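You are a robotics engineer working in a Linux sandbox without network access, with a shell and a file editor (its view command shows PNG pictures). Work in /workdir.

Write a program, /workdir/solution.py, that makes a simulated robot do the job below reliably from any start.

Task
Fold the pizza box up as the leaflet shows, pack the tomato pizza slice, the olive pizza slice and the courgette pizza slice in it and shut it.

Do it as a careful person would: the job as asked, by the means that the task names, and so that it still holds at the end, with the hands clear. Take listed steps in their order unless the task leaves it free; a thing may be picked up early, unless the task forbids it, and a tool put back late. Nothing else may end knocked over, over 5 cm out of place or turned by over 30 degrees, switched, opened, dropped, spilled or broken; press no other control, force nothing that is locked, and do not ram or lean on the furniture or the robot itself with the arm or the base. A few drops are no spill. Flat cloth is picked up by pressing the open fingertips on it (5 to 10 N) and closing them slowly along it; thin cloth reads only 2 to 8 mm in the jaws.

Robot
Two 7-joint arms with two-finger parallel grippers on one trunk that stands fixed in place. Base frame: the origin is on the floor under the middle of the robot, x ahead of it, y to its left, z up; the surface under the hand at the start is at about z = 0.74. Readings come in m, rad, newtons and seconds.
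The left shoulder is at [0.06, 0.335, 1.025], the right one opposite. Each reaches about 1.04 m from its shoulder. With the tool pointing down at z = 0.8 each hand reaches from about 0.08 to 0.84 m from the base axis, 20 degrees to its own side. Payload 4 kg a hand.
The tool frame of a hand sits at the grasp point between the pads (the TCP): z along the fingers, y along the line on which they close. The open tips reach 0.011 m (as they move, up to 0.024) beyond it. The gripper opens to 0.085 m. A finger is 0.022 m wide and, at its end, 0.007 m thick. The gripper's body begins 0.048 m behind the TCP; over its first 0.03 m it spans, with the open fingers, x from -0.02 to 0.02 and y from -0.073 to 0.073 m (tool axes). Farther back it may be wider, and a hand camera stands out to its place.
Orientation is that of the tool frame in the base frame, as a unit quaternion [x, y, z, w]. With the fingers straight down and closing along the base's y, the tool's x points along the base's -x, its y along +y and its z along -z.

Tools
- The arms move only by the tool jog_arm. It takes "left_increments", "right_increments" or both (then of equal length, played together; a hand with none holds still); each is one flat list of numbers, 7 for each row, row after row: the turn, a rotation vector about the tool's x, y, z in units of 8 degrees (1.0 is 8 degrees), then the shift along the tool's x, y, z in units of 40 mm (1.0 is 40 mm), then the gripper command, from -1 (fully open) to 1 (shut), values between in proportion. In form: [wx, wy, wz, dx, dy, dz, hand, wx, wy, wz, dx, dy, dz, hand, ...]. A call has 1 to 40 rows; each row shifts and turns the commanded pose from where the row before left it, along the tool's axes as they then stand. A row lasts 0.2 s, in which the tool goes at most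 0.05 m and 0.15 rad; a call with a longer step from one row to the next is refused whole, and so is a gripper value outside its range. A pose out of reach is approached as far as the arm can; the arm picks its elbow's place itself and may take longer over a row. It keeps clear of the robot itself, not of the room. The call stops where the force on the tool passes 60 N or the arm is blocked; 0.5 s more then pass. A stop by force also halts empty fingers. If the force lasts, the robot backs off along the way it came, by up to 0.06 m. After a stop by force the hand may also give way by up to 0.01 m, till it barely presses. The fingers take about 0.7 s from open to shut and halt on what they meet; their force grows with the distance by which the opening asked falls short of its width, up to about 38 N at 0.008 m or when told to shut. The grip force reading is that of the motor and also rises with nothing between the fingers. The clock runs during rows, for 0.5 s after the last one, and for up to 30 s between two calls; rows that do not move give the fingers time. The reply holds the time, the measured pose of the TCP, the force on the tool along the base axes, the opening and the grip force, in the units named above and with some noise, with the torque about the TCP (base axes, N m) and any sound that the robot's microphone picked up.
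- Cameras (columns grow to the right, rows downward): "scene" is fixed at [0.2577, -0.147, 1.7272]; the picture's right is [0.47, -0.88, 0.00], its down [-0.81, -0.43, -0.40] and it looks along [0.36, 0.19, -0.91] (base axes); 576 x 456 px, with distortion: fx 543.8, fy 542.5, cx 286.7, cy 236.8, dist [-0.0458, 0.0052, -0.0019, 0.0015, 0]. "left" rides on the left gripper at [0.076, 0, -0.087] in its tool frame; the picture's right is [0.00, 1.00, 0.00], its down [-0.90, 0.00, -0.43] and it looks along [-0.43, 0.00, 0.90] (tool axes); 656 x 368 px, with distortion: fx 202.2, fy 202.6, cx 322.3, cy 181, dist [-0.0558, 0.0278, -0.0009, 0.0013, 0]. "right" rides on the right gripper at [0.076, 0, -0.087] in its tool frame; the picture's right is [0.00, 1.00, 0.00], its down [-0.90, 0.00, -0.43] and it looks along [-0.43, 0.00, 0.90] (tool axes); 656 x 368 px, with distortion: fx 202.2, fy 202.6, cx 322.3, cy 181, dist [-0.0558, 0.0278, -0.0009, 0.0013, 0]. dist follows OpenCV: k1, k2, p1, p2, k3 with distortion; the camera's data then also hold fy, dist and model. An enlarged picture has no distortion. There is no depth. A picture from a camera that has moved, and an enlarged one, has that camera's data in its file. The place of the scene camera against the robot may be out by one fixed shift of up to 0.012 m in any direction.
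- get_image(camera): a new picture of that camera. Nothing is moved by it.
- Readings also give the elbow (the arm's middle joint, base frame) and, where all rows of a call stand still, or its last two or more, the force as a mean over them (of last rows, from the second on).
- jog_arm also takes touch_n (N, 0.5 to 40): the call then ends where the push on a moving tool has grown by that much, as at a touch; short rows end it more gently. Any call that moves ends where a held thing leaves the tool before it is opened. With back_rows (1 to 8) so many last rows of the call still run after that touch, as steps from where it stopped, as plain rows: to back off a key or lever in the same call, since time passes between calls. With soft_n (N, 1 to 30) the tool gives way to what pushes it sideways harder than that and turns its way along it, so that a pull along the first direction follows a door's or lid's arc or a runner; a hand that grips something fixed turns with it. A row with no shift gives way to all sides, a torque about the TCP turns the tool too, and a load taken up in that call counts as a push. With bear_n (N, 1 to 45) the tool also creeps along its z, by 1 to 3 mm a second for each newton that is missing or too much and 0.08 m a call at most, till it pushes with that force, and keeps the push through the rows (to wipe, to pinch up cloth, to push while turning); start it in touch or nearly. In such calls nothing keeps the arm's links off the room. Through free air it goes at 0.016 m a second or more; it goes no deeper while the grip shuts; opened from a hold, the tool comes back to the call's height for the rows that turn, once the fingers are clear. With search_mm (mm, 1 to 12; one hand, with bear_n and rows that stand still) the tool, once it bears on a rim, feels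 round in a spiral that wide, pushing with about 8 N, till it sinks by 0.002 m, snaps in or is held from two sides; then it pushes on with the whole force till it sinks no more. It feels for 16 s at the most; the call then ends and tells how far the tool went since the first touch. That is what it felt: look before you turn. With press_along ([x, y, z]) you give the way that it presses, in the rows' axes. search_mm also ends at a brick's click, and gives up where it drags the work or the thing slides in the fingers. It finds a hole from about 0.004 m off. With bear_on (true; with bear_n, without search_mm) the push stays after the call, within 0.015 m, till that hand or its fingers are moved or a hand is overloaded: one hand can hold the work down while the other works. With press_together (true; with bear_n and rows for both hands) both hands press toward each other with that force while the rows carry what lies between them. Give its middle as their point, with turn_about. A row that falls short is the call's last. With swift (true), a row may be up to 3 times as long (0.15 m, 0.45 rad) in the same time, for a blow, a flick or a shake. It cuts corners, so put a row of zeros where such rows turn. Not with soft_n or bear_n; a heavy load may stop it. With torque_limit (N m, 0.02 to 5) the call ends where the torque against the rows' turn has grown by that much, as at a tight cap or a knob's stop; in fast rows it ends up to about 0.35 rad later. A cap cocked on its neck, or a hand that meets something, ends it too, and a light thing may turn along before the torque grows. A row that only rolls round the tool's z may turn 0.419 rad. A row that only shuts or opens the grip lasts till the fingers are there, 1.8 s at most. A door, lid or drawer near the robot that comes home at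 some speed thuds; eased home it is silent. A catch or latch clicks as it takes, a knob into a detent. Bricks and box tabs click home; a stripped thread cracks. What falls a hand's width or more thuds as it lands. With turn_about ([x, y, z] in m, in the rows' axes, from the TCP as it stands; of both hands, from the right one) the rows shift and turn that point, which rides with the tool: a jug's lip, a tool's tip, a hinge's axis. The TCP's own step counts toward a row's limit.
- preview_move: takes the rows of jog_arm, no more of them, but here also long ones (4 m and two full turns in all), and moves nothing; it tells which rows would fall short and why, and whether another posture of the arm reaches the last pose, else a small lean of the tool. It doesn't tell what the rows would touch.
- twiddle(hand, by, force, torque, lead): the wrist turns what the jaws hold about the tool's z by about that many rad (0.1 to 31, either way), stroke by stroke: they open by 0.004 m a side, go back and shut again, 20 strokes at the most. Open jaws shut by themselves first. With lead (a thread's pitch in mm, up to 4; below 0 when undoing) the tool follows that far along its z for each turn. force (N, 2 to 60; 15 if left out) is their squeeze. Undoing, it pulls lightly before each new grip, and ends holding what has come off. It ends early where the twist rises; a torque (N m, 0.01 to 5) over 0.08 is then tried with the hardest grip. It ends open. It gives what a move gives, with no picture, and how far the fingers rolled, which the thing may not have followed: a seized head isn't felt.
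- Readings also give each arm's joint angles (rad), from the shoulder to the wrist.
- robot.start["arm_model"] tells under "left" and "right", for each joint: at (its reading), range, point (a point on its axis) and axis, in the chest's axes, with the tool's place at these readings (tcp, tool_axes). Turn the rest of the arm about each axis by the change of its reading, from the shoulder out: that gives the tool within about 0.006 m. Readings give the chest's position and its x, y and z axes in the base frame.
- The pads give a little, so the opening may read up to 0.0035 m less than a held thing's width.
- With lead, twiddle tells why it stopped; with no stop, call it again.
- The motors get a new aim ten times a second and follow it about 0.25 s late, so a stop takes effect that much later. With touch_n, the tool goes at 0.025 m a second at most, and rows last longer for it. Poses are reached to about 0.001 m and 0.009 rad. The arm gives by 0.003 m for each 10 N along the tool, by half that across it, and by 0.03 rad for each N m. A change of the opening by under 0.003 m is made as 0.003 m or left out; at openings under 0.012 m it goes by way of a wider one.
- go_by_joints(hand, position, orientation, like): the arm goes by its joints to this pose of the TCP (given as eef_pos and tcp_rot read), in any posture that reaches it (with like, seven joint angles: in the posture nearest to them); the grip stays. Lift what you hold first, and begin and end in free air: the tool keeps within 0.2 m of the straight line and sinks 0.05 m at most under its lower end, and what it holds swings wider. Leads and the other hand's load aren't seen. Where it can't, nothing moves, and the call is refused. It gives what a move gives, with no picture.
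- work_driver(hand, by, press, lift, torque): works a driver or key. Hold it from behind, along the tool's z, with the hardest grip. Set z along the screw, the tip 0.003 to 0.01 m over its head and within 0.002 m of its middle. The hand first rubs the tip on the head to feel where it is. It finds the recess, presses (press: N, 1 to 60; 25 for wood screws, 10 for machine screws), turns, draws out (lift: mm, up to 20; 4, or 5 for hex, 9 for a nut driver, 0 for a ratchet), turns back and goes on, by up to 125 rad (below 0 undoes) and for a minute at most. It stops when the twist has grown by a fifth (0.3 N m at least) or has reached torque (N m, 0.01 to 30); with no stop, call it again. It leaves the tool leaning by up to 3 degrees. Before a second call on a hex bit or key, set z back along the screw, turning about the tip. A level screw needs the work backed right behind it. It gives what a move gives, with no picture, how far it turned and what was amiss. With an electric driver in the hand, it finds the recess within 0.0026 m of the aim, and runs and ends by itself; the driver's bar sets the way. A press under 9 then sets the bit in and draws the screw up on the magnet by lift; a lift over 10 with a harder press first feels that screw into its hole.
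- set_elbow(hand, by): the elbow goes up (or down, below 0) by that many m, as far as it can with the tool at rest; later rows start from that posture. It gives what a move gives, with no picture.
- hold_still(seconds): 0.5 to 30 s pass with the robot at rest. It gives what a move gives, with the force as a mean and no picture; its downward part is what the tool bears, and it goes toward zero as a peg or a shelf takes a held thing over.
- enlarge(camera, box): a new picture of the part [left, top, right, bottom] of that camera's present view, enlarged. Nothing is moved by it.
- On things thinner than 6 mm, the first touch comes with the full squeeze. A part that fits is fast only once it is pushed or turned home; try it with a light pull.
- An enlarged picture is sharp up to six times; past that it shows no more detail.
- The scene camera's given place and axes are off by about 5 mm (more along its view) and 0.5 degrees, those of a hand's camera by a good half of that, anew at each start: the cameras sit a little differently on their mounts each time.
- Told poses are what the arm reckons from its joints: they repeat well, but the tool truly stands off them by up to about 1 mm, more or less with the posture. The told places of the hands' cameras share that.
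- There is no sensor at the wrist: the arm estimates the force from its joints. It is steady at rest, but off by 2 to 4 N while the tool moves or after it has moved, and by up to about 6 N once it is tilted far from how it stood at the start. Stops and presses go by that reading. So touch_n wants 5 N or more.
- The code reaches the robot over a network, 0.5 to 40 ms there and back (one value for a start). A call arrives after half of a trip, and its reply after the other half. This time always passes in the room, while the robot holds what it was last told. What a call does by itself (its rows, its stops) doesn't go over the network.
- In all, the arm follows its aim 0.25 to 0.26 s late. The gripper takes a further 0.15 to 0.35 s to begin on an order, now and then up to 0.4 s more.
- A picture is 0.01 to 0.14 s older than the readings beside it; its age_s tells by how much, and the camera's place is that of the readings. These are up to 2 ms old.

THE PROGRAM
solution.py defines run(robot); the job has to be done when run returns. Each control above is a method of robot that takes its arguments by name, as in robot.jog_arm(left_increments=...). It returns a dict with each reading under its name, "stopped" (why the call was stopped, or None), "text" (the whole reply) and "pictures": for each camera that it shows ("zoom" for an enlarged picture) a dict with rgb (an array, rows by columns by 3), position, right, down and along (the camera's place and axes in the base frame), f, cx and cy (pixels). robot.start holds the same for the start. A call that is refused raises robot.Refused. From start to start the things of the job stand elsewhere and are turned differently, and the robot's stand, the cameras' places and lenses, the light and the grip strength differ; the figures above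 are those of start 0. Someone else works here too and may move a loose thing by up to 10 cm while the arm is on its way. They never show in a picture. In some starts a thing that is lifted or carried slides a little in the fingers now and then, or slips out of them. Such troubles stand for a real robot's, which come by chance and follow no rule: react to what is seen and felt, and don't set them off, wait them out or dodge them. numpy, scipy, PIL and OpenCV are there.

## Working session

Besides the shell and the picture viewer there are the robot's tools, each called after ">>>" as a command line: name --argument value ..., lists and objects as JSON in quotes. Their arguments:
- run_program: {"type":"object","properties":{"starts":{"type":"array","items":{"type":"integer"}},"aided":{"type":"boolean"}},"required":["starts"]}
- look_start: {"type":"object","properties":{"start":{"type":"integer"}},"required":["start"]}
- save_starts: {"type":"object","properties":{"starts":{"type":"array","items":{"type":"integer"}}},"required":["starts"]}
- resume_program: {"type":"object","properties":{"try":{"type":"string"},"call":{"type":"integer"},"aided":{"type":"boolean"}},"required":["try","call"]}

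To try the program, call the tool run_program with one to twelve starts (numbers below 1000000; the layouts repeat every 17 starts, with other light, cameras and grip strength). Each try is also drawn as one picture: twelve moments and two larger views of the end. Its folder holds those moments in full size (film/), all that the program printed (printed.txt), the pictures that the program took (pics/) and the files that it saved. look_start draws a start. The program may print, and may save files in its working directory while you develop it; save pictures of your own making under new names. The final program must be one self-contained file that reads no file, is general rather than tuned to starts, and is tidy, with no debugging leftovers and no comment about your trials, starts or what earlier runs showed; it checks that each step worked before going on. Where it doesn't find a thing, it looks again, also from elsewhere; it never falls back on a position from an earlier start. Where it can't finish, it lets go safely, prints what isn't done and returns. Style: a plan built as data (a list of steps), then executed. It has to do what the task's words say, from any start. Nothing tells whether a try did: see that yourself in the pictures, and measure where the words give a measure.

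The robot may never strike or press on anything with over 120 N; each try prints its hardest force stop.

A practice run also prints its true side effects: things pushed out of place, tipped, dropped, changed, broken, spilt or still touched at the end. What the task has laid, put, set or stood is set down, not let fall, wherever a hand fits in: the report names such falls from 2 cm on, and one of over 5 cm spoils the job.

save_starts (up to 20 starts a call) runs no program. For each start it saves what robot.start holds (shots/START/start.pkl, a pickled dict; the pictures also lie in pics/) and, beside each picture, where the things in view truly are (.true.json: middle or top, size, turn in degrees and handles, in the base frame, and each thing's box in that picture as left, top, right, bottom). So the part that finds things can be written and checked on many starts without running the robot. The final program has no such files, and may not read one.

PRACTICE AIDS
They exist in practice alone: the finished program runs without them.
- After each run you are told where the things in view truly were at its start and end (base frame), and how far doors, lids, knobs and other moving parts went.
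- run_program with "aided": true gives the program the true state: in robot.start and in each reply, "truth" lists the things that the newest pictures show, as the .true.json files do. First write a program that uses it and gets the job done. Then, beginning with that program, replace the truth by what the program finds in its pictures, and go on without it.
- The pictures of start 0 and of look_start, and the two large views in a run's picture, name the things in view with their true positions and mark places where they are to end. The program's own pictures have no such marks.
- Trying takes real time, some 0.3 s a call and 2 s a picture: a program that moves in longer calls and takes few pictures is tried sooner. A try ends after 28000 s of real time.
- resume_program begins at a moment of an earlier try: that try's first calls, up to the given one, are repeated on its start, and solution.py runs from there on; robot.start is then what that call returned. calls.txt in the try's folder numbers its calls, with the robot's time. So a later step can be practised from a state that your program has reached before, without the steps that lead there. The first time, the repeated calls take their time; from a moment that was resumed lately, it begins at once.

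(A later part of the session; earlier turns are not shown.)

>>> run_program --starts '[2006,2007,2008,2009,2010,2011,2012,2013,2014,2015,2016,2017]'

```text
start 2006: the program ran to its end; ended at 737 s after 375 calls; force stops 0; side effects: none; picture: runs/068_start2006/film.png
truly, at the start (base frame, m): pizza box middle [0.581, 0.099, 0.741], turned -11.0 degrees; tomato pizza slice middle [0.662, -0.339, 0.762], turned -7.0 degrees; pizza box inside top [0.581, 0.101, 0.743], turned -11.0 degrees; olive pizza slice middle [0.676, -0.262, 0.762], turned -13.0 degrees; courgette pizza slice middle [0.69, -0.185, 0.762], turned -13.0 degrees; pizza box left side middle [0.466, 0.122, 0.741], turned to 0.0 degrees (shut 90.0, open 0.0); pizza box back wall middle [0.601, 0.205, 0.741], turned to -0.0 degrees (shut 90.0, open 0.0); pizza box left back ear middle [0.487, 0.227, 0.741], turned to 0.0 degrees (shut 90.0, open 0.0); pizza box front wall middle [0.56, -0.006, 0.741], turned to -0.0 degrees (shut 90.0, open 0.0); pizza box left front ear middle [0.445, 0.017, 0.741], turned to -0.0 degrees (shut 90.0, open 0.0); pizza box wall top middle [0.554, -0.034, 0.741], turned to -0.0 degrees (shut 90.0, open 0.0); pizza box right side middle [0.696, 0.077, 0.741], turned to 0.0 degrees (shut 90.0, open 0.0); pizza box inner wall middle [0.549, -0.062, 0.741], turned to -0.0 degrees (shut 90.0, open 0.0); pizza box right back ear middle [0.716, 0.181, 0.741], turned to 0.0 degrees (shut 90.0, open 0.0); pizza box lid middle [0.621, 0.305, 0.741], turned to 0.0 degrees (shut 90.0, open 0.0); pizza box left lid wing middle [0.517, 0.329, 0.741], turned to 0.0 degrees (shut 90.0, open 0.0)
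truly, at the end (base frame, m): pizza box middle [0.517, 0.134, 0.741], turned 1.0 degrees; pizza box wall top middle [0.518, 0.055, 0.792], turned to 92.6 degrees (shut 90.0, open 0.0); pizza box back wall middle [0.516, 0.217, 0.767], turned to 87.6 degrees (shut 90.0, open 0.0); pizza box lid middle [0.517, 0.141, 0.792], turned to 92.9 degrees (shut 90.0, open 0.0); pizza box front wall middle [0.518, 0.052, 0.767], turned to 89.5 degrees (shut 90.0, open 0.0); pizza box inner wall middle [0.518, 0.059, 0.767], turned to 86.6 degrees (shut 90.0, open 0.0); pizza box lid flap middle [0.518, 0.064, 0.77], turned to 86.8 degrees (shut 90.0, open 0.0); pizza box right lid wing middle [0.603, 0.139, 0.772], turned to 93.4 degrees (shut 90.0, open 0.0); pizza box left lid wing middle [0.431, 0.137, 0.772], turned to 93.3 degrees (shut 90.0, open 0.0); pizza box right side middle [0.608, 0.135, 0.767], turned to 91.1 degrees (shut 90.0, open 0.0); pizza box left side middle [0.426, 0.133, 0.767], turned to 90.3 degrees (shut 90.0, open 0.0); pizza board middle [0.676, -0.262, 0.746], turned -10.0 degrees; box leaflet middle [0.873, 0.135, 0.873], turned -100.0 degrees
truly, parts that move: pizza box left side turns from 90 (shut) to 0 (open) degrees: 0 at the start, 0 to 159 on the way, 90.3 at the end; pizza box back wall turns from 90 (shut) to 0 (open) degrees: -0 at the start, -0.1 to 90.5 on the way, 87.6 at the end; pizza box left back ear turns from 90 (shut) to 0 (open) degrees: 0 at the start, -72.3 to 171.2 on the way, 89.5 at the end; pizza box front wall turns from 90 (shut) to 0 (open) degrees: -0 at the start, -0 to 90.7 on the way, 89.5 at the end; pizza box left front ear turns from 90 (shut) to 0 (open) degrees: -0 at the start, -72.4 to 169.2 on the way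, 89.6 at the end; pizza box wall top turns from 90 (shut) to 0 (open) degrees: -0 at the start, -0 to 94.9 on the way, 92.6 at the end; pizza box right side turns from 90 (shut) to 0 (open) degrees: 0 at the start, 0 to 157.7 on the way, 91.1 at the end; pizza box inner wall turns from 90 (shut) to 0 (open) degrees: -0 at the start, -0 to 136.8 on the way, 86.6 at the end

start 2007: the program ran to its end; ended at 742 s after 374 calls; force stops 0; side effects: none; picture: runs/068_start2007/film.png
truly, at the start (base frame, m): pizza box middle [0.643, 0.27, 0.741], turned 4.0 degrees; tomato pizza slice middle [0.681, -0.099, 0.762], turned -112.0 degrees; pizza box inside top [0.643, 0.272, 0.743], turned 4.0 degrees; olive pizza slice middle [0.751, -0.133, 0.762], turned -118.0 degrees; courgette pizza slice middle [0.821, -0.166, 0.762], turned -119.0 degrees; pizza box left side middle [0.527, 0.262, 0.741], turned to 0.0 degrees (shut 90.0, open 0.0); pizza box left back ear middle [0.519, 0.368, 0.741], turned to 0.0 degrees (shut 90.0, open 0.0); pizza box left front ear middle [0.535, 0.155, 0.741], turned to -0.0 degrees (shut 90.0, open 0.0); pizza box left lid wing middle [0.522, 0.474, 0.741], turned to 0.0 degrees (shut 90.0, open 0.0); pizza box back wall middle [0.636, 0.377, 0.741], turned to -0.0 degrees (shut 90.0, open 0.0); pizza box front wall middle [0.651, 0.163, 0.741], turned to -0.0 degrees (shut 90.0, open 0.0); pizza box lid middle [0.628, 0.479, 0.741], turned to 0.0 degrees (shut 90.0, open 0.0); pizza box wall top middle [0.653, 0.134, 0.741], turned to -0.0 degrees (shut 90.0, open 0.0); pizza box inner wall middle [0.655, 0.106, 0.741], turned to -0.0 degrees (shut 90.0, open 0.0); pizza box right side middle [0.76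, 0.279, 0.741], turned to 0.0 degrees (shut 90.0, open 0.0)
truly, at the end (base frame, m): pizza box wall top middle [0.557, 0.092, 0.792], turned to 92.7 degrees (shut 90.0, open 0.0); pizza box back wall middle [0.558, 0.253, 0.767], turned to 87.6 degrees (shut 90.0, open 0.0); pizza box lid middle [0.558, 0.177, 0.791], turned to 93.3 degrees (shut 90.0, open 0.0); pizza box front wall middle [0.557, 0.088, 0.767], turned to 89.5 degrees (shut 90.0, open 0.0); pizza box inner wall middle [0.558, 0.096, 0.767], turned to 86.5 degrees (shut 90.0, open 0.0); pizza box lid flap middle [0.558, 0.1, 0.769], turned to 86.4 degrees (shut 90.0, open 0.0); pizza box left lid wing middle [0.472, 0.175, 0.772], turned to 93.4 degrees (shut 90.0, open 0.0); pizza box right lid wing middle [0.644, 0.174, 0.772], turned to 92.8 degrees (shut 90.0, open 0.0); pizza box left side middle [0.467, 0.171, 0.767], turned to 91.3 degrees (shut 90.0, open 0.0); pizza box right side middle [0.649, 0.17, 0.767], turned to 91.3 degrees (shut 90.0, open 0.0); pizza board middle [0.751, -0.133, 0.746], turned -116.0 degrees; box leaflet middle [0.901, 0.228, 0.873], turned -87.0 degrees
truly, parts that move: pizza box left side turns from 90 (shut) to 0 (open) degrees: 0 at the start, 0 to 158.8 on the way, 91.3 at the end; pizza box left back ear turns from 90 (shut) to 0 (open) degrees: 0 at the start, -71.7 to 172 on the way, 89.5 at the end; pizza box left front ear turns from 90 (shut) to 0 (open) degrees: -0 at the start, -71.7 to 166.7 on the way, 89.6 at the end; pizza box left lid wing turns from 90 (shut) to 0 (open) degrees: 0 at the start, 0 to 157.9 on the way, 93.4 at the end; pizza box back wall turns from 90 (shut) to 0 (open) degrees: -0 at the start, -0.2 to 90.5 on the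 way, 87.6 at the end; pizza box front wall turns from 90 (shut) to 0 (open) degrees: -0 at the start, -0 to 90.7 on the way, 89.5 at the end; pizza box lid turns from 90 (shut) to 0 (open) degrees: 0 at the start, 0 to 93.3 on the way, 93.3 at the end; pizza box wall top turns from 90 (shut) to 0 (open) degrees: -0 at the start, -0 to 94.7 on the way, 92.7 at the end
lift the lid off the table: go_by_joints was refused: it found no way there; nothing moved

start 2008: the program ran to its end; ended at 742 s after 371 calls; force stops 0; side effects: none; picture: runs/068_start2008/film.png
truly, at the start (base frame, m): pizza box middle [0.499, 0.014, 0.741], turned -8.0 degrees; tomato pizza slice middle [0.682, -0.265, 0.762], turned 130.0 degrees; pizza box inside top [0.499, 0.016, 0.743], turned -8.0 degrees; olive pizza slice middle [0.619, -0.312, 0.762], turned 124.0 degrees; courgette pizza slice middle [0.556, -0.358, 0.762], turned 123.0 degrees; pizza board middle [0.619, -0.312, 0.746], turned 127.0 degrees; pizza box back wall middle [0.513, 0.121, 0.741], turned to -0.0 degrees (shut 90.0, open 0.0); pizza box left back ear middle [0.397, 0.136, 0.741], turned to 0.0 degrees (shut 90.0, open 0.0); pizza box left side middle [0.383, 0.03, 0.741], turned to 0.0 degrees (shut 90.0, open 0.0); pizza box lid middle [0.527, 0.222, 0.741], turned to 0.0 degrees (shut 90.0, open 0.0); pizza box left lid wing middle [0.422, 0.239, 0.741], turned to 0.0 degrees (shut 90.0, open 0.0); pizza box right back ear middle [0.629, 0.104, 0.741], turned to 0.0 degrees (shut 90.0, open 0.0); pizza box front wall middle [0.485, -0.092, 0.741], turned to -0.0 degrees (shut 90.0, open 0.0); pizza box left front ear middle [0.369, -0.077, 0.741], turned to -0.0 degrees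 (shut 90.0, open 0.0); pizza box right side middle [0.615, -0.001, 0.741], turned to 0.0 degrees (shut 90.0, open 0.0); pizza box inner wall middle [0.477, -0.149, 0.741], turned to -0.0 degrees (shut 90.0, open 0.0)
truly, at the end (base frame, m): pizza box wall top middle [0.517, 0.005, 0.792], turned to 92.3 degrees (shut 90.0, open 0.0); pizza box back wall middle [0.515, 0.167, 0.767], turned to 87.5 degrees (shut 90.0, open 0.0); pizza box lid middle [0.516, 0.091, 0.793], turned to 92.4 degrees (shut 90.0, open 0.0); pizza box front wall middle [0.517, 0.002, 0.767], turned to 89.5 degrees (shut 90.0, open 0.0); pizza box lid flap middle [0.517, 0.014, 0.772], turned to 87.3 degrees (shut 90.0, open 0.0); pizza box inner wall middle [0.517, 0.009, 0.767], turned to 86.9 degrees (shut 90.0, open 0.0); pizza box left lid wing middle [0.43, 0.087, 0.773], turned to 92.8 degrees (shut 90.0, open 0.0); pizza box right lid wing middle [0.601, 0.089, 0.773], turned to 94.5 degrees (shut 90.0, open 0.0); pizza box left side middle [0.425, 0.083, 0.767], turned to 91.4 degrees (shut 90.0, open 0.0); pizza box right side middle [0.607, 0.085, 0.767], turned to 90.0 degrees (shut 90.0, open 0.0); pizza board middle [0.619, -0.312, 0.746], turned 127.0 degrees; box leaflet middle [0.828, 0.087, 0.873], turned -101.0 degrees
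truly, parts that move: pizza box back wall turns from 90 (shut) to 0 (open) degrees: -0 at the start, -0.2 to 90.5 on the way, 87.5 at the end; pizza box left back ear turns from 90 (shut) to 0 (open) degrees: 0 at the start, -70.5 to 172 on the way, 89.5 at the end; pizza box left side turns from 90 (shut) to 0 (open) degrees: 0 at the start, 0 to 158.4 on the way, 91.4 at the end; pizza box lid turns from 90 (shut) to 0 (open) degrees: 0 at the start, 0 to 92.4 on the way, 92.4 at the end; pizza box left lid wing turns from 90 (shut) to 0 (open) degrees: 0 at the start, 0 to 156.7 on the way, 92.8 at the end; pizza box right back ear turns from 90 (shut) to 0 (open) degrees: 0 at the start, -69.2 to 171.3 on the way, 89.5 at the end; pizza box front wall turns from 90 (shut) to 0 (open) degrees: -0 at the start, -0 to 90.7 on the way, 89.5 at the end; pizza box left front ear turns from 90 (shut) to 0 (open) degrees: -0 at the start, -70.6 to 169.4 on the way, 89.6 at the end

start 2009: the program ran to its end; ended at 733 s after 374 calls; force stops 0; side effects: none; picture: runs/068_start2009/film.png
truly, at the start (base frame, m): pizza box middle [0.494, 0.223, 0.741], turned 25.0 degrees; tomato pizza slice middle [0.466, -0.178, 0.762], turned -35.0 degrees; pizza box inside top [0.493, 0.224, 0.743], turned 25.0 degrees; olive pizza slice middle [0.513, -0.116, 0.762], turned -41.0 degrees; courgette pizza slice middle [0.561, -0.054, 0.762], turned -41.0 degrees; pizza board middle [0.513, -0.116, 0.746], turned -38.0 degrees; pizza box right side middle [0.6, 0.271, 0.741], turned to -0.0 degrees (shut 90.0, open 0.0); pizza box back wall middle [0.449, 0.32, 0.741], turned to -0.0 degrees (shut 90.0, open 0.0); pizza box right back ear middle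 [0.556, 0.368, 0.741], turned to 0.0 degrees (shut 90.0, open 0.0); pizza box front wall middle [0.538, 0.125, 0.741], turned to -0.0 degrees (shut 90.0, open 0.0); pizza box right front ear middle [0.645, 0.174, 0.741], turned to -0.0 degrees (shut 90.0, open 0.0); pizza box wall top middle [0.55, 0.099, 0.741], turned to -0.0 degrees (shut 90.0, open 0.0); pizza box left side middle [0.387, 0.174, 0.741], turned to 0.0 degrees (shut 90.0, open 0.0); pizza box left back ear middle [0.343, 0.271, 0.741], turned to 0.0 degrees (shut 90.0, open 0.0); pizza box lid middle [0.407, 0.413, 0.741], turned to -0.0 degrees (shut 90.0, open 0.0); pizza box right lid wing middle [0.502, 0.46, 0.741], turned to 0.0 degrees (shut 90.0, open 0.0)
truly, at the end (base frame, m): pizza box wall top middle [0.519, 0.088, 0.792], turned to 92.4 degrees (shut 90.0, open 0.0); pizza box back wall middle [0.516, 0.25, 0.767], turned to 87.5 degrees (shut 90.0, open 0.0); pizza box lid middle [0.518, 0.174, 0.792], turned to 92.6 degrees (shut 90.0, open 0.0); pizza box front wall middle [0.519, 0.085, 0.767], turned to 89.5 degrees (shut 90.0, open 0.0); pizza box lid flap middle [0.519, 0.097, 0.771], turned to 87.1 degrees (shut 90.0, open 0.0); pizza box inner wall middle [0.519, 0.092, 0.767], turned to 86.8 degrees (shut 90.0, open 0.0); pizza board middle [0.513, -0.116, 0.746], turned -38.0 degrees; pizza box right lid wing middle [0.604, 0.172, 0.773], turned to 92.2 degrees (shut 90.0, open 0.0); pizza box left lid wing middle [0.432, 0.169, 0.773], turned to 93.0 degrees (shut 90.0, open 0.0); pizza box right side middle [0.609, 0.169, 0.767], turned to 91.1 degrees (shut 90.0, open 0.0); pizza box left side middle [0.427, 0.165, 0.767], turned to 91.4 degrees (shut 90.0, open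 0.0); box leaflet middle [0.811, 0.267, 0.873], turned -89.0 degrees
truly, parts that move: pizza box right side turns from 90 (shut) to 0 (open) degrees: -0 at the start, -0 to 158.1 on the way, 91.1 at the end; pizza box back wall turns from 90 (shut) to 0 (open) degrees: -0 at the start, -0.2 to 90.5 on the way, 87.5 at the end; pizza box right back ear turns from 90 (shut) to 0 (open) degrees: 0 at the start, -69.3 to 171.9 on the way, 89.5 at the end; pizza box front wall turns from 90 (shut) to 0 (open) degrees: -0 at the start, -0 to 90.7 on the way, 89.5 at the end; pizza box right front ear turns from 90 (shut) to 0 (open) degrees: -0 at the start, -69.4 to 166.2 on the way, 89.6 at the end; pizza box wall top turns from 90 (shut) to 0 (open) degrees: -0 at the start, -0 to 94.7 on the way, 92.4 at the end; pizza box left side turns from 90 (shut) to 0 (open) degrees: 0 at the start, 0 to 158.8 on the way, 91.4 at the end; pizza box left back ear turns from 90 (shut) to 0 (open) degrees: 0 at the start, -71.8 to 172 on the way, 89.5 at the end

start 2010: the program ran to its end; ended at 879 s after 427 calls; force stops 0; side effects: none; picture: runs/068_start2010/film.png
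truly, at the start (base frame, m): pizza box middle [0.591, 0.157, 0.741], turned -9.0 degrees; tomato pizza slice middle [0.511, -0.263, 0.762], turned -49.0 degrees; pizza box inside top [0.591, 0.159, 0.743], turned -9.0 degrees; olive pizza slice middle [0.572, -0.216, 0.762], turned -55.0 degrees; courgette pizza slice middle [0.634, -0.168, 0.762], turned -56.0 degrees; pizza board middle [0.572, -0.216, 0.746], turned -53.0 degrees; pizza box left side middle [0.475, 0.176, 0.741], turned to 0.0 degrees (shut 90.0, open 0.0); pizza box left back ear middle [0.492, 0.281, 0.741], turned to 0.0 degrees (shut 90.0, open 0.0); pizza box back wall middle [0.608, 0.263, 0.741], turned to -0.0 degrees (shut 90.0, open 0.0); pizza box left front ear middle [0.458, 0.069, 0.741], turned to -0.0 degrees (shut 90.0, open 0.0); pizza box front wall middle [0.574, 0.051, 0.741], turned to -0.0 degrees (shut 90.0, open 0.0); pizza box left lid wing middle [0.519, 0.384, 0.741], turned to 0.0 degrees (shut 90.0, open 0.0); pizza box lid middle [0.624, 0.364, 0.741], turned to 0.0 degrees (shut 90.0, open 0.0); pizza box wall top middle [0.569, 0.023, 0.741], turned to -0.0 degrees (shut 90.0, open 0.0); pizza box right side middle [0.706, 0.139, 0.741], turned to 0.0 degrees (shut 90.0, open 0.0); pizza box inner wall middle [0.565, -0.005, 0.741], turned to -0.0 degrees (shut 90.0, open 0.0)
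truly, at the end (base frame, m): pizza box wall top middle [0.649, -0.144, 0.792], turned to 93.3 degrees (shut 90.0, open 0.0); pizza box back wall middle [0.59, 0.006, 0.767], turned to 87.5 degrees (shut 90.0, open 0.0); pizza box lid middle [0.618, -0.064, 0.793], turned to 92.4 degrees (shut 90.0, open 0.0); pizza box front wall middle [0.65, -0.147, 0.767], turned to 89.5 degrees (shut 90.0, open 0.0); pizza box lid flap middle [0.646, -0.136, 0.772], turned to 87.3 degrees (shut 90.0, open 0.0); pizza box inner wall middle [0.648, -0.14, 0.767], turned to 85.9 degrees (shut 90.0, open 0.0); pizza board middle [0.599, -0.249, 0.746], turned -69.0 degrees; pizza box left lid wing middle [0.539, -0.099, 0.773], turned to 91.9 degrees (shut 90.0, open 0.0); pizza box right lid wing middle [0.7, -0.036, 0.773], turned to 90.7 degrees (shut 90.0, open 0.0); pizza box left side middle [0.536, -0.104, 0.767], turned to 91.2 degrees (shut 90.0, open 0.0); pizza box right side middle [0.705, -0.038, 0.767], turned to 90.4 degrees (shut 90.0, open 0.0); box leaflet middle [0.886, 0.095, 0.873], turned -93.0 degrees
truly, parts that move: pizza box left side turns from 90 (shut) to 0 (open) degrees: 0 at the start, 0 to 158.5 on the way, 91.2 at the end; pizza box left back ear turns from 90 (shut) to 0 (open) degrees: 0 at the start, -71 to 171.8 on the way, 89.5 at the end; pizza box back wall turns from 90 (shut) to 0 (open) degrees: -0 at the start, -0.9 to 90.3 on the way, 87.5 at the end; pizza box left front ear turns from 90 (shut) to 0 (open) degrees: -0 at the start, -71 to 169 on the way, 89.6 at the end; pizza box front wall turns from 90 (shut) to 0 (open) degrees: -0 at the start, -0 to 90.7 on the way, 89.5 at the end; pizza box left lid wing turns from 90 (shut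) to 0 (open) degrees: 0 at the start, 0 to 157 on the way, 91.9 at the end; pizza box lid turns from 90 (shut) to 0 (open) degrees: 0 at the start, 0 to 92.4 on the way, 92.4 at the end; pizza box wall top turns from 90 (shut) to 0 (open) degrees: -0 at the start, -0 to 95 on the way, 93.3 at the end

start 2011: the program ran to its end; ended at 767 s after 384 calls; force stops 0; side effects: none; picture: runs/068_start2011/film.png
truly, at the start (base frame, m): pizza box middle [0.617, 0.17, 0.741], turned -30.0 degrees; tomato pizza slice middle [0.596, -0.093, 0.762], turned -169.0 degrees; pizza box inside top [0.618, 0.172, 0.743], turned -30.0 degrees; olive pizza slice middle [0.607, -0.17, 0.762], turned -175.0 degrees; courgette pizza slice middle [0.617, -0.247, 0.762], turned -176.0 degrees; pizza box left front ear middle [0.462, 0.135, 0.741], turned to -0.0 degrees (shut 90.0, open 0.0); pizza box left side middle [0.515, 0.228, 0.741], turned to 0.0 degrees (shut 90.0, open 0.0); pizza box wall top middle [0.55, 0.052, 0.741], turned to -0.0 degrees (shut 90.0, open 0.0); pizza box front wall middle [0.564, 0.077, 0.741], turned to -0.0 degrees (shut 90.0, open 0.0); pizza box inner wall middle [0.536, 0.027, 0.741], turned to -0.0 degrees (shut 90.0, open 0.0); pizza board middle [0.607, -0.17, 0.746], turned -172.0 degrees; pizza box left back ear middle [0.568, 0.321, 0.741], turned to 0.0 degrees (shut 90.0, open 0.0); pizza box right front ear middle [0.666, 0.019, 0.741], turned to -0.0 degrees (shut 90.0, open 0.0); pizza box back wall middle [0.67, 0.263, 0.741], turned to -0.0 degrees (shut 90.0, open 0.0); pizza box right side middle [0.719, 0.112, 0.741], turned to 0.0 degrees (shut 90.0, open 0.0)
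truly, at the end (base frame, m): pizza box wall top middle [0.559, 0.072, 0.792], turned to 93.4 degrees (shut 90.0, open 0.0); pizza box back wall middle [0.559, 0.234, 0.767], turned to 87.6 degrees (shut 90.0, open 0.0); pizza box lid middle [0.559, 0.158, 0.791], turned to 93.4 degrees (shut 90.0, open 0.0); pizza box front wall middle [0.559, 0.069, 0.767], turned to 89.5 degrees (shut 90.0, open 0.0); pizza box inner wall middle [0.559, 0.076, 0.767], turned to 85.8 degrees (shut 90.0, open 0.0); pizza box lid flap middle [0.559, 0.081, 0.769], turned to 86.3 degrees (shut 90.0, open 0.0); pizza box right lid wing middle [0.645, 0.155, 0.771], turned to 94.2 degrees (shut 90.0, open 0.0); pizza box left lid wing middle [0.473, 0.155, 0.771], turned to 93.1 degrees (shut 90.0, open 0.0); pizza board middle [0.607, -0.17, 0.746], turned -172.0 degrees; pizza box left side middle [0.468, 0.151, 0.767], turned to 91.3 degrees (shut 90.0, open 0.0); pizza box right side middle [0.651, 0.151, 0.767], turned to 90.6 degrees (shut 90.0, open 0.0); box leaflet middle [0.948, 0.108, 0.873], turned -93.0 degrees
truly, parts that move: pizza box left front ear turns from 90 (shut) to 0 (open) degrees: -0 at the start, -72.1 to 168.7 on the way, 89.6 at the end; pizza box left side turns from 90 (shut) to 0 (open) degrees: 0 at the start, 0 to 158.9 on the way, 91.3 at the end; pizza box wall top turns from 90 (shut) to 0 (open) degrees: -0 at the start, -0 to 95 on the way, 93.4 at the end; pizza box front wall turns from 90 (shut) to 0 (open) degrees: -0 at the start, -0 to 90.7 on the way, 89.5 at the end; pizza box inner wall turns from 90 (shut) to 0 (open) degrees: -0 at the start, -0 to 136.5 on the way, 85.8 at the end; pizza box left back ear turns from 90 (shut) to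 0 (open) degrees: 0 at the start, -72.1 to 172 on the way, 89.5 at the end; pizza box right front ear turns from 90 (shut) to 0 (open) degrees: -0 at the start, -71 to 167 on the way, 89.6 at the end; pizza box back wall turns from 90 (shut) to 0 (open) degrees: -0 at the start, -0.3 to 90.5 on the way, 87.6 at the end

start 2012: the program ran to its end; ended at 724 s after 366 calls; force stops 0; side effects: none; picture: runs/068_start2012/film.png
truly, at the start (base frame, m): pizza box middle [0.602, 0.168, 0.741], turned 11.0 degrees; tomato pizza slice middle [0.692, -0.204, 0.762], turned 63.0 degrees; pizza box inside top [0.602, 0.17, 0.743], turned 11.0 degrees; olive pizza slice middle [0.625, -0.165, 0.762], turned 57.0 degrees; courgette pizza slice middle [0.557, -0.125, 0.762], turned 56.0 degrees; pizza box left back ear middle [0.467, 0.25, 0.741], turned to 0.0 degrees (shut 90.0, open 0.0); pizza board middle [0.625, -0.165, 0.746], turned 60.0 degrees; pizza box left lid wing middle [0.456, 0.356, 0.741], turned to 0.0 degrees (shut 90.0, open 0.0); pizza box back wall middle [0.581, 0.274, 0.741], turned to -0.0 degrees (shut 90.0, open 0.0); pizza box left side middle [0.487, 0.145, 0.741], turned to 0.0 degrees (shut 90.0, open 0.0); pizza box lid middle [0.561, 0.374, 0.741], turned to 0.0 degrees (shut 90.0, open 0.0); pizza box left front ear middle [0.509, 0.04, 0.741], turned to -0.0 degrees (shut 90.0, open 0.0); pizza box lid flap middle [0.542, 0.469, 0.741], turned to 0.0 degrees (shut 90.0, open 0.0); pizza box right back ear middle [0.696, 0.296, 0.741], turned to 0.0 degrees (shut 90.0, open 0.0); pizza box right lid wing middle [0.665, 0.398, 0.741], turned to 0.0 degrees (shut 90.0, open 0.0); pizza box front wall middle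 [0.623, 0.063, 0.741], turned to -0.0 degrees (shut 90.0, open 0.0)
truly, at the end (base frame, m): pizza box wall top middle [0.559, 0.071, 0.792], turned to 92.3 degrees (shut 90.0, open 0.0); pizza box back wall middle [0.557, 0.232, 0.767], turned to 87.5 degrees (shut 90.0, open 0.0); pizza box lid middle [0.558, 0.157, 0.792], turned to 92.5 degrees (shut 90.0, open 0.0); pizza box front wall middle [0.559, 0.068, 0.767], turned to 89.5 degrees (shut 90.0, open 0.0); pizza box lid flap middle [0.559, 0.079, 0.771], turned to 87.1 degrees (shut 90.0, open 0.0); pizza box inner wall middle [0.559, 0.075, 0.767], turned to 86.9 degrees (shut 90.0, open 0.0); pizza box left lid wing middle [0.472, 0.152, 0.773], turned to 92.5 degrees (shut 90.0, open 0.0); pizza box right lid wing middle [0.645, 0.155, 0.773], turned to 91.3 degrees (shut 90.0, open 0.0); pizza board middle [0.625, -0.165, 0.746], turned 60.0 degrees; pizza box left side middle [0.467, 0.148, 0.767], turned to 90.5 degrees (shut 90.0, open 0.0); pizza box right side middle [0.649, 0.151, 0.767], turned to 90.8 degrees (shut 90.0, open 0.0); box leaflet middle [0.91, 0.2, 0.873], turned -81.0 degrees
truly, parts that move: pizza box left back ear turns from 90 (shut) to 0 (open) degrees: 0 at the start, -71.7 to 171.3 on the way, 89.5 at the end; pizza box left lid wing turns from 90 (shut) to 0 (open) degrees: 0 at the start, 0 to 156.5 on the way, 92.5 at the end; pizza box back wall turns from 90 (shut) to 0 (open) degrees: -0 at the start, -0.2 to 90.5 on the way, 87.5 at the end; pizza box left side turns from 90 (shut) to 0 (open) degrees: 0 at the start, 0 to 158.8 on the way, 90.5 at the end; pizza box lid turns from 90 (shut) to 0 (open) degrees: 0 at the start, 0 to 92.5 on the way, 92.5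 at the end; pizza box left front ear turns from 90 (shut) to 0 (open) degrees: -0 at the start, -71.7 to 168.8 on the way, 89.6 at the end; pizza box lid flap turns from 90 (shut) to 0 (open) degrees: 0 at the start, 0 to 109.7 on the way, 87.1 at the end; pizza box right back ear turns from 90 (shut) to 0 (open) degrees: 0 at the start, -65.5 to 171.9 on the way, 89.5 at the end

start 2013: the program ran to its end; ended at 738 s after 370 calls; force stops 0; side effects: none; picture: runs/068_start2013/film.png
truly, at the start (base frame, m): pizza box middle [0.505, 0.241, 0.741], turned -1.0 degrees; tomato pizza slice middle [0.505, -0.109, 0.762], turned -121.0 degrees; pizza box inside top [0.505, 0.243, 0.743], turned -1.0 degrees; olive pizza slice middle [0.569, -0.153, 0.762], turned -127.0 degrees; courgette pizza slice middle [0.633, -0.197, 0.762], turned -128.0 degrees; pizza box back wall middle [0.506, 0.349, 0.741], turned to -0.0 degrees (shut 90.0, open 0.0); pizza box right side middle [0.622, 0.24, 0.741], turned to 0.0 degrees (shut 90.0, open 0.0); pizza box right back ear middle [0.623, 0.347, 0.741], turned to 0.0 degrees (shut 90.0, open 0.0); pizza box front wall middle [0.504, 0.134, 0.741], turned to -0.0 degrees (shut 90.0, open 0.0); pizza box right front ear middle [0.621, 0.133, 0.741], turned to -0.0 degrees (shut 90.0, open 0.0); pizza box lid middle [0.507, 0.451, 0.741], turned to 0.0 degrees (shut 90.0, open 0.0); pizza box right lid wing middle [0.614, 0.453, 0.741], turned to 0.0 degrees (shut 90.0, open 0.0); pizza box left side middle [0.388, 0.243, 0.741], turned to 0.0 degrees (shut 90.0, open 0.0); pizza box left back ear middle [0.389, 0.35, 0.741], turned to 0.0 degrees (shut 90.0, open 0.0); box leaflet middle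 [0.82, 0.27, 0.873], turned -85.0 degrees; pizza box wall top middle [0.503, 0.105, 0.741], turned to -0.0 degrees (shut 90.0, open 0.0)
truly, at the end (base frame, m): pizza box wall top middle [0.518, 0.08, 0.792], turned to 92.7 degrees (shut 90.0, open 0.0); pizza box back wall middle [0.517, 0.242, 0.767], turned to 87.5 degrees (shut 90.0, open 0.0); pizza box lid middle [0.518, 0.166, 0.792], turned to 92.7 degrees (shut 90.0, open 0.0); pizza box front wall middle [0.518, 0.077, 0.767], turned to 89.5 degrees (shut 90.0, open 0.0); pizza box inner wall middle [0.518, 0.084, 0.767], turned to 86.5 degrees (shut 90.0, open 0.0); pizza box lid flap middle [0.518, 0.089, 0.771], turned to 87.0 degrees (shut 90.0, open 0.0); pizza board middle [0.569, -0.153, 0.746], turned -124.0 degrees; pizza box left lid wing middle [0.432, 0.163, 0.773], turned to 93.0 degrees (shut 90.0, open 0.0); pizza box right lid wing middle [0.604, 0.163, 0.772], turned to 91.3 degrees (shut 90.0, open 0.0); pizza box left side middle [0.426, 0.159, 0.767], turned to 90.6 degrees (shut 90.0, open 0.0); pizza box right side middle [0.609, 0.159, 0.767], turned to 90.6 degrees (shut 90.0, open 0.0); box leaflet middle [0.82, 0.27, 0.873], turned -85.0 degrees; spinner board middle [0.575, -0.088, 0.466], turned -90.0 degrees
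truly, parts that move: pizza box back wall turns from 90 (shut) to 0 (open) degrees: -0 at the start, -0.2 to 90.5 on the way, 87.5 at the end; pizza box right side turns from 90 (shut) to 0 (open) degrees: 0 at the start, 0 to 158.2 on the way, 90.6 at the end; pizza box right back ear turns from 90 (shut) to 0 (open) degrees: 0 at the start, -69.8 to 172 on the way, 89.5 at the end; pizza box front wall turns from 90 (shut) to 0 (open) degrees: -0 at the start, -0 to 90.7 on the way, 89.5 at the end; pizza box right front ear turns from 90 (shut) to 0 (open) degrees: -0 at the start, -69.9 to 166.1 on the way, 89.6 at the end; pizza box lid turns from 90 (shut) to 0 (open) degrees: 0 at the start, 0 to 92.7 on the way, 92.7 at the end; pizza box right lid wing turns from 90 (shut) to 0 (open) degrees: 0 at the start, 0 to 154.6 on the way, 91.3 at the end; pizza box left side turns from 90 (shut) to 0 (open) degrees: 0 at the start, 0 to 156.9 on the way, 90.6 at the end

start 2014: the program ran to its end; ended at 725 s after 369 calls; force stops 0; side effects: none; picture: runs/068_start2014/film.png
truly, at the start (base frame, m): pizza box middle [0.538, 0.25, 0.741], turned -5.0 degrees; tomato pizza slice middle [0.646, -0.226, 0.762], turned 50.0 degrees; pizza box inside top [0.538, 0.252, 0.743], turned -5.0 degrees; olive pizza slice middle [0.589, -0.173, 0.762], turned 44.0 degrees; courgette pizza slice middle [0.532, -0.12, 0.762], turned 44.0 degrees; pizza board middle [0.589, -0.173, 0.746], turned 47.0 degrees; pizza box left side middle [0.421, 0.261, 0.741], turned to 0.0 degrees (shut 90.0, open 0.0); pizza box front wall middle [0.528, 0.143, 0.741], turned to -0.0 degrees (shut 90.0, open 0.0); pizza box left front ear middle [0.412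, 0.154, 0.741], turned to -0.0 degrees (shut 90.0, open 0.0); pizza box wall top middle [0.526, 0.115, 0.741], turned to -0.0 degrees (shut 90.0, open 0.0); pizza box back wall middle [0.548, 0.357, 0.741], turned to -0.0 degrees (shut 90.0, open 0.0); pizza box inner wall middle [0.523, 0.086, 0.741], turned to -0.0 degrees (shut 90.0, open 0.0); pizza box left back ear middle [0.431, 0.367, 0.741], turned to 0.0 degrees (shut 90.0, open 0.0); pizza box right side middle [0.655, 0.239, 0.741], turned to 0.0 degrees (shut 90.0, open 0.0); pizza box right front ear middle [0.645, 0.132, 0.741], turned to -0.0 degrees (shut 90.0, open 0.0); pizza box right back ear middle [0.664, 0.346, 0.741], turned to 0.0 degrees (shut 90.0, open 0.0)
truly, at the end (base frame, m): pizza box middle [0.537, 0.153, 0.741], turned 0.0 degrees; pizza box wall top middle [0.537, 0.075, 0.792], turned to 93.3 degrees (shut 90.0, open 0.0); pizza box back wall middle [0.537, 0.236, 0.767], turned to 87.5 degrees (shut 90.0, open 0.0); pizza box lid middle [0.537, 0.161, 0.792], turned to 92.8 degrees (shut 90.0, open 0.0); pizza box front wall middle [0.537, 0.072, 0.767], turned to 89.5 degrees (shut 90.0, open 0.0); pizza box inner wall middle [0.537, 0.079, 0.767], turned to 85.9 degrees (shut 90.0, open 0.0); pizza box lid flap middle [0.537, 0.083, 0.771], turned to 86.9 degrees (shut 90.0, open 0.0); pizza box left lid wing middle [0.451, 0.158, 0.772], turned to 92.8 degrees (shut 90.0, open 0.0); pizza box right lid wing middle [0.623, 0.157, 0.772], turned to 92.9 degrees (shut 90.0, open 0.0); pizza box left side middle [0.445, 0.154, 0.767], turned to 89.9 degrees (shut 90.0, open 0.0); pizza box right side middle [0.628, 0.153, 0.767], turned to 90.4 degrees (shut 90.0, open 0.0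); pizza board middle [0.589, -0.173, 0.746], turned 47.0 degrees; box leaflet middle [0.827, 0.259, 0.873], turned -89.0 degrees
truly, parts that move: pizza box left side turns from 90 (shut) to 0 (open) degrees: 0 at the start, 0 to 158.4 on the way, 89.9 at the end; pizza box front wall turns from 90 (shut) to 0 (open) degrees: -0 at the start, -0 to 90.7 on the way, 89.5 at the end; pizza box left front ear turns from 90 (shut) to 0 (open) degrees: -0 at the start, -70.6 to 169 on the way, 89.6 at the end; pizza box wall top turns from 90 (shut) to 0 (open) degrees: -0 at the start, -0 to 94.9 on the way, 93.3 at the end; pizza box back wall turns from 90 (shut) to 0 (open) degrees: -0 at the start, -0.2 to 90.5 on the way, 87.5 at the end; pizza box inner wall turns from 90 (shut) to 0 (open) degrees: -0 at the start, -0 to 136 on the way, 85.9 at the end; pizza box left back ear turns from 90 (shut) to 0 (open) degrees: 0 at the start, -70.5 to 171.5 on the way, 89.5 at the end; pizza box right side turns from 90 (shut) to 0 (open) degrees: 0 at the start, 0 to 158.2 on the way, 90.4 at the end

start 2015: the program ran to its end; ended at 729 s after 365 calls; force stops 0; side effects: none; picture: runs/068_start2015/film.png
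truly, at the start (base frame, m): pizza box middle [0.557, 0.192, 0.741], turned -17.0 degrees; tomato pizza slice middle [0.415, -0.246, 0.762], turned -28.0 degrees; pizza box inside top [0.557, 0.194, 0.743], turned -17.0 degrees; olive pizza slice middle [0.455, -0.179, 0.762], turned -34.0 degrees; courgette pizza slice middle [0.495, -0.113, 0.762], turned -34.0 degrees; pizza box left side middle [0.444, 0.225, 0.741], turned to 0.0 degrees (shut 90.0, open 0.0); pizza box left back ear middle [0.475, 0.328, 0.741], turned to 0.0 degrees (shut 90.0, open 0.0); pizza box back wall middle [0.587, 0.295, 0.741], turned to -0.0 degrees (shut 90.0, open 0.0); pizza box front wall middle [0.526, 0.089, 0.741], turned to -0.0 degrees (shut 90.0, open 0.0); pizza box left front ear middle [0.414, 0.122, 0.741], turned to -0.0 degrees (shut 90.0, open 0.0); pizza box wall top middle [0.518, 0.061, 0.741], turned to -0.0 degrees (shut 90.0, open 0.0); pizza box right side middle [0.669, 0.159, 0.741], turned to 0.0 degrees (shut 90.0, open 0.0); pizza box inner wall middle [0.51, 0.034, 0.741], turned to -0.0 degrees (shut 90.0, open 0.0); pizza board middle [0.455, -0.179, 0.746], turned -31.0 degrees; pizza box right back ear middle [0.699, 0.261, 0.741], turned to 0.0 degrees (shut 90.0, open 0.0); pizza box right front ear middle [0.638, 0.056, 0.741], turned to -0.0 degrees (shut 90.0, open 0.0)
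truly, at the end (base frame, m): pizza box wall top middle [0.532, 0.073, 0.792], turned to 92.7 degrees (shut 90.0, open 0.0); pizza box back wall middle [0.533, 0.234, 0.767], turned to 87.5 degrees (shut 90.0, open 0.0); pizza box lid middle [0.533, 0.158, 0.792], turned to 92.8 degrees (shut 90.0, open 0.0); pizza box front wall middle [0.532, 0.069, 0.767], turned to 89.5 degrees (shut 90.0, open 0.0); pizza box inner wall middle [0.532, 0.076, 0.767], turned to 86.5 degrees (shut 90.0, open 0.0); pizza box lid flap middle [0.532, 0.081, 0.77], turned to 86.8 degrees (shut 90.0, open 0.0); pizza box right lid wing middle [0.618, 0.155, 0.772], turned to 93.7 degrees (shut 90.0, open 0.0); pizza box left lid wing middle [0.447, 0.155, 0.772], turned to 92.6 degrees (shut 90.0, open 0.0); pizza box right side middle [0.624, 0.151, 0.767], turned to 90.7 degrees (shut 90.0, open 0.0); pizza box left side middle [0.442, 0.151, 0.767], turned to 90.8 degrees (shut 90.0, open 0.0); pizza board middle [0.455, -0.179, 0.746], turned -31.0 degrees; box leaflet middle [0.826, 0.122, 0.873], turned -96.0 degrees
truly, parts that move: pizza box left side turns from 90 (shut) to 0 (open) degrees: 0 at the start, 0 to 159 on the way, 90.8 at the end; pizza box left back ear turns from 90 (shut) to 0 (open) degrees: 0 at the start, -72.4 to 171.2 on the way, 89.5 at the end; pizza box back wall turns from 90 (shut) to 0 (open) degrees: -0 at the start, -0.2 to 90.5 on the way, 87.5 at the end; pizza box front wall turns from 90 (shut) to 0 (open) degrees: -0 at the start, -0 to 90.7 on the way, 89.5 at the end; pizza box left front ear turns from 90 (shut) to 0 (open) degrees: -0 at the start, -72.5 to 168 on the way, 89.6 at the end; pizza box wall top turns from 90 (shut) to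 0 (open) degrees: -0 at the start, -0 to 94.8 on the way, 92.7 at the end; pizza box right side turns from 90 (shut) to 0 (open) degrees: 0 at the start, 0 to 157.7 on the way, 90.7 at the end; pizza box inner wall turns from 90 (shut) to 0 (open) degrees: -0 at the start, -0 to 135.8 on the way, 86.5 at the end

start 2016: the program ran to its end; ended at 719 s after 356 calls; force stops 0; side effects: none; picture: runs/068_start2016/film.png
truly, at the start (base frame, m): pizza box middle [0.489, 0.09, 0.741], turned -1.0 degrees; tomato pizza slice middle [0.499, -0.333, 0.762], turned -82.0 degrees; pizza box inside top [0.489, 0.092, 0.743], turned -1.0 degrees; olive pizza slice middle [0.576, -0.326, 0.762], turned -88.0 degrees; courgette pizza slice middle [0.654, -0.32, 0.762], turned -89.0 degrees; pizza box right side middle [0.606, 0.087, 0.741], turned to 0.0 degrees (shut 90.0, open 0.0); pizza box front wall middle [0.487, -0.017, 0.741], turned to -0.0 degrees (shut 90.0, open 0.0); pizza box right front ear middle [0.604, -0.02, 0.741], turned to -0.0 degrees (shut 90.0, open 0.0); pizza box back wall middle [0.492, 0.197, 0.741], turned to -0.0 degrees (shut 90.0, open 0.0); pizza box right back ear middle [0.609, 0.194, 0.741], turned to 0.0 degrees (shut 90.0, open 0.0); pizza box wall top middle [0.486, -0.046, 0.741], turned to -0.0 degrees (shut 90.0, open 0.0); pizza box inner wall middle [0.485, -0.075, 0.741], turned to -0.0 degrees (shut 90.0, open 0.0); pizza box left side middle [0.372, 0.093, 0.741], turned to 0.0 degrees (shut 90.0, open 0.0); box leaflet middle [0.798, 0.1, 0.873], turned -91.0 degrees; pizza box left front ear middle [0.37, -0.015, 0.741], turned to -0.0 degrees (shut 90.0, open 0.0); pizza box left back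 ear middle [0.375, 0.199, 0.741], turned to 0.0 degrees (shut 90.0, open 0.0)
truly, at the end (base frame, m): pizza box wall top middle [0.514, 0.049, 0.792], turned to 93.1 degrees (shut 90.0, open 0.0); pizza box back wall middle [0.516, 0.21, 0.767], turned to 87.6 degrees (shut 90.0, open 0.0); pizza box lid middle [0.515, 0.134, 0.791], turned to 93.4 degrees (shut 90.0, open 0.0); pizza box front wall middle [0.514, 0.045, 0.767], turned to 89.5 degrees (shut 90.0, open 0.0); pizza box inner wall middle [0.514, 0.052, 0.767], turned to 86.1 degrees (shut 90.0, open 0.0); pizza box lid flap middle [0.514, 0.057, 0.769], turned to 86.3 degrees (shut 90.0, open 0.0); pizza box left lid wing middle [0.429, 0.132, 0.771], turned to 93.2 degrees (shut 90.0, open 0.0); pizza box right lid wing middle [0.601, 0.131, 0.771], turned to 92.7 degrees (shut 90.0, open 0.0); pizza box left side middle [0.424, 0.128, 0.767], turned to 91.3 degrees (shut 90.0, open 0.0); pizza box right side middle [0.606, 0.126, 0.767], turned to 91.1 degrees (shut 90.0, open 0.0); pizza board middle [0.576, -0.326, 0.746], turned -85.0 degrees; box leaflet middle [0.798, 0.1, 0.873], turned -91.0 degrees
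truly, parts that move: pizza box right side turns from 90 (shut) to 0 (open) degrees: 0 at the start, 0 to 157.8 on the way, 91.1 at the end; pizza box front wall turns from 90 (shut) to 0 (open) degrees: -0 at the start, -0 to 90.7 on the way, 89.5 at the end; pizza box right front ear turns from 90 (shut) to 0 (open) degrees: -0 at the start, -68.5 to 166.8 on the way, 89.6 at the end; pizza box back wall turns from 90 (shut) to 0 (open) degrees: -0 at the start, -0.6 to 90.5 on the way, 87.6 at the end; pizza box right back ear turns from 90 (shut) to 0 (open) degrees: 0 at the start, -68.5 to 172 on the way, 89.5 at the end; pizza box wall top turns from 90 (shut) to 0 (open) degrees: -0 at the start, -0 to 95 on the way, 93.1 at the end; pizza box inner wall turns from 90 (shut) to 0 (open) degrees: -0 at the start, -0 to 135.2 on the way, 86.1 at the end; pizza box left side turns from 90 (shut) to 0 (open) degrees: 0 at the start, 0 to 159.3 on the way, 91.3 at the end

start 2017: the program ran to its end; ended at 726 s after 366 calls; force stops 0; side effects: none; picture: runs/068_start2017/film.png
truly, at the start (base frame, m): pizza box middle [0.589, 0.226, 0.741], turned 0.0 degrees; tomato pizza slice middle [0.524, -0.095, 0.762], turned -154.0 degrees; pizza box inside top [0.589, 0.227, 0.743], turned 0.0 degrees; olive pizza slice middle [0.555, -0.167, 0.762], turned -160.0 degrees; courgette pizza slice middle [0.585, -0.239, 0.762], turned -160.0 degrees; pizza box left back ear middle [0.472, 0.332, 0.741], turned to 0.0 degrees (shut 90.0, open 0.0); pizza box left side middle [0.472, 0.225, 0.741], turned to 0.0 degrees (shut 90.0, open 0.0); pizza box back wall middle [0.589, 0.333, 0.741], turned to -0.0 degrees (shut 90.0, open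 0.0); pizza box left lid wing middle [0.482, 0.438, 0.741], turned to 0.0 degrees (shut 90.0, open 0.0); pizza box lid middle [0.588, 0.435, 0.741], turned to 0.0 degrees (shut 90.0, open 0.0); pizza box left front ear middle [0.473, 0.118, 0.741], turned to -0.0 degrees (shut 90.0, open 0.0); pizza box front wall middle [0.59, 0.118, 0.741], turned to -0.0 degrees (shut 90.0, open 0.0); pizza box right back ear middle [0.706, 0.333, 0.741], turned to 0.0 degrees (shut 90.0, open 0.0); pizza board middle [0.555, -0.167, 0.746], turned -157.0 degrees; pizza box right side middle [0.706, 0.226, 0.741], turned to 0.0 degrees (shut 90.0, open 0.0); pizza box wall top middle [0.59, 0.089, 0.741], turned to -0.0 degrees (shut 90.0, open 0.0)
truly, at the end (base frame, m): pizza box wall top middle [0.523, 0.075, 0.792], turned to 93.3 degrees (shut 90.0, open 0.0); pizza box back wall middle [0.524, 0.236, 0.767], turned to 87.5 degrees (shut 90.0, open 0.0); pizza box lid middle [0.523, 0.16, 0.792], turned to 92.5 degrees (shut 90.0, open 0.0); pizza box front wall middle [0.523, 0.071, 0.767], turned to 89.5 degrees (shut 90.0, open 0.0); pizza box lid flap middle [0.523, 0.083, 0.771], turned to 87.2 degrees (shut 90.0, open 0.0); pizza box inner wall middle [0.523, 0.079, 0.767], turned to 85.9 degrees (shut 90.0, open 0.0); pizza box left lid wing middle [0.438, 0.157, 0.773], turned to 94.2 degrees (shut 90.0, open 0.0); pizza box right lid wing middle [0.609, 0.157, 0.773], turned to 92.2 degrees (shut 90.0, open 0.0); pizza board middle [0.555, -0.167, 0.746], turned -157.0 degrees; pizza box left side middle [0.432, 0.154, 0.767], turned to 91.4 degrees (shut 90.0, open 0.0); pizza box right side middle [0.614, 0.153, 0.767], turned to 91.3 degrees (shut 90.0, open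 0.0); box leaflet middle [0.877, 0.151, 0.873], turned -106.0 degrees
truly, parts that move: pizza box left back ear turns from 90 (shut) to 0 (open) degrees: 0 at the start, -71.4 to 171.4 on the way, 89.5 at the end; pizza box left side turns from 90 (shut) to 0 (open) degrees: 0 at the start, 0 to 158.7 on the way, 91.4 at the end; pizza box back wall turns from 90 (shut) to 0 (open) degrees: -0 at the start, -0.3 to 90.5 on the way, 87.5 at the end; pizza box left lid wing turns from 90 (shut) to 0 (open) degrees: 0 at the start, 0 to 159.5 on the way, 94.2 at the end; pizza box lid turns from 90 (shut) to 0 (open) degrees: 0 at the start, 0 to 92.5 on the way, 92.5 at the end; pizza box left front ear turns from 90 (shut) to 0 (open) degrees: -0 at the start, -71.5 to 169.2 on the way, 89.6 at the end; pizza box front wall turns from 90 (shut) to 0 (open) degrees: -0 at the start, -0 to 90.7 on the way, 89.5 at the end; pizza box right back ear turns from 90 (shut) to 0 (open) degrees: 0 at the start, -69.5 to 172 on the way, 89.5 at the end
```

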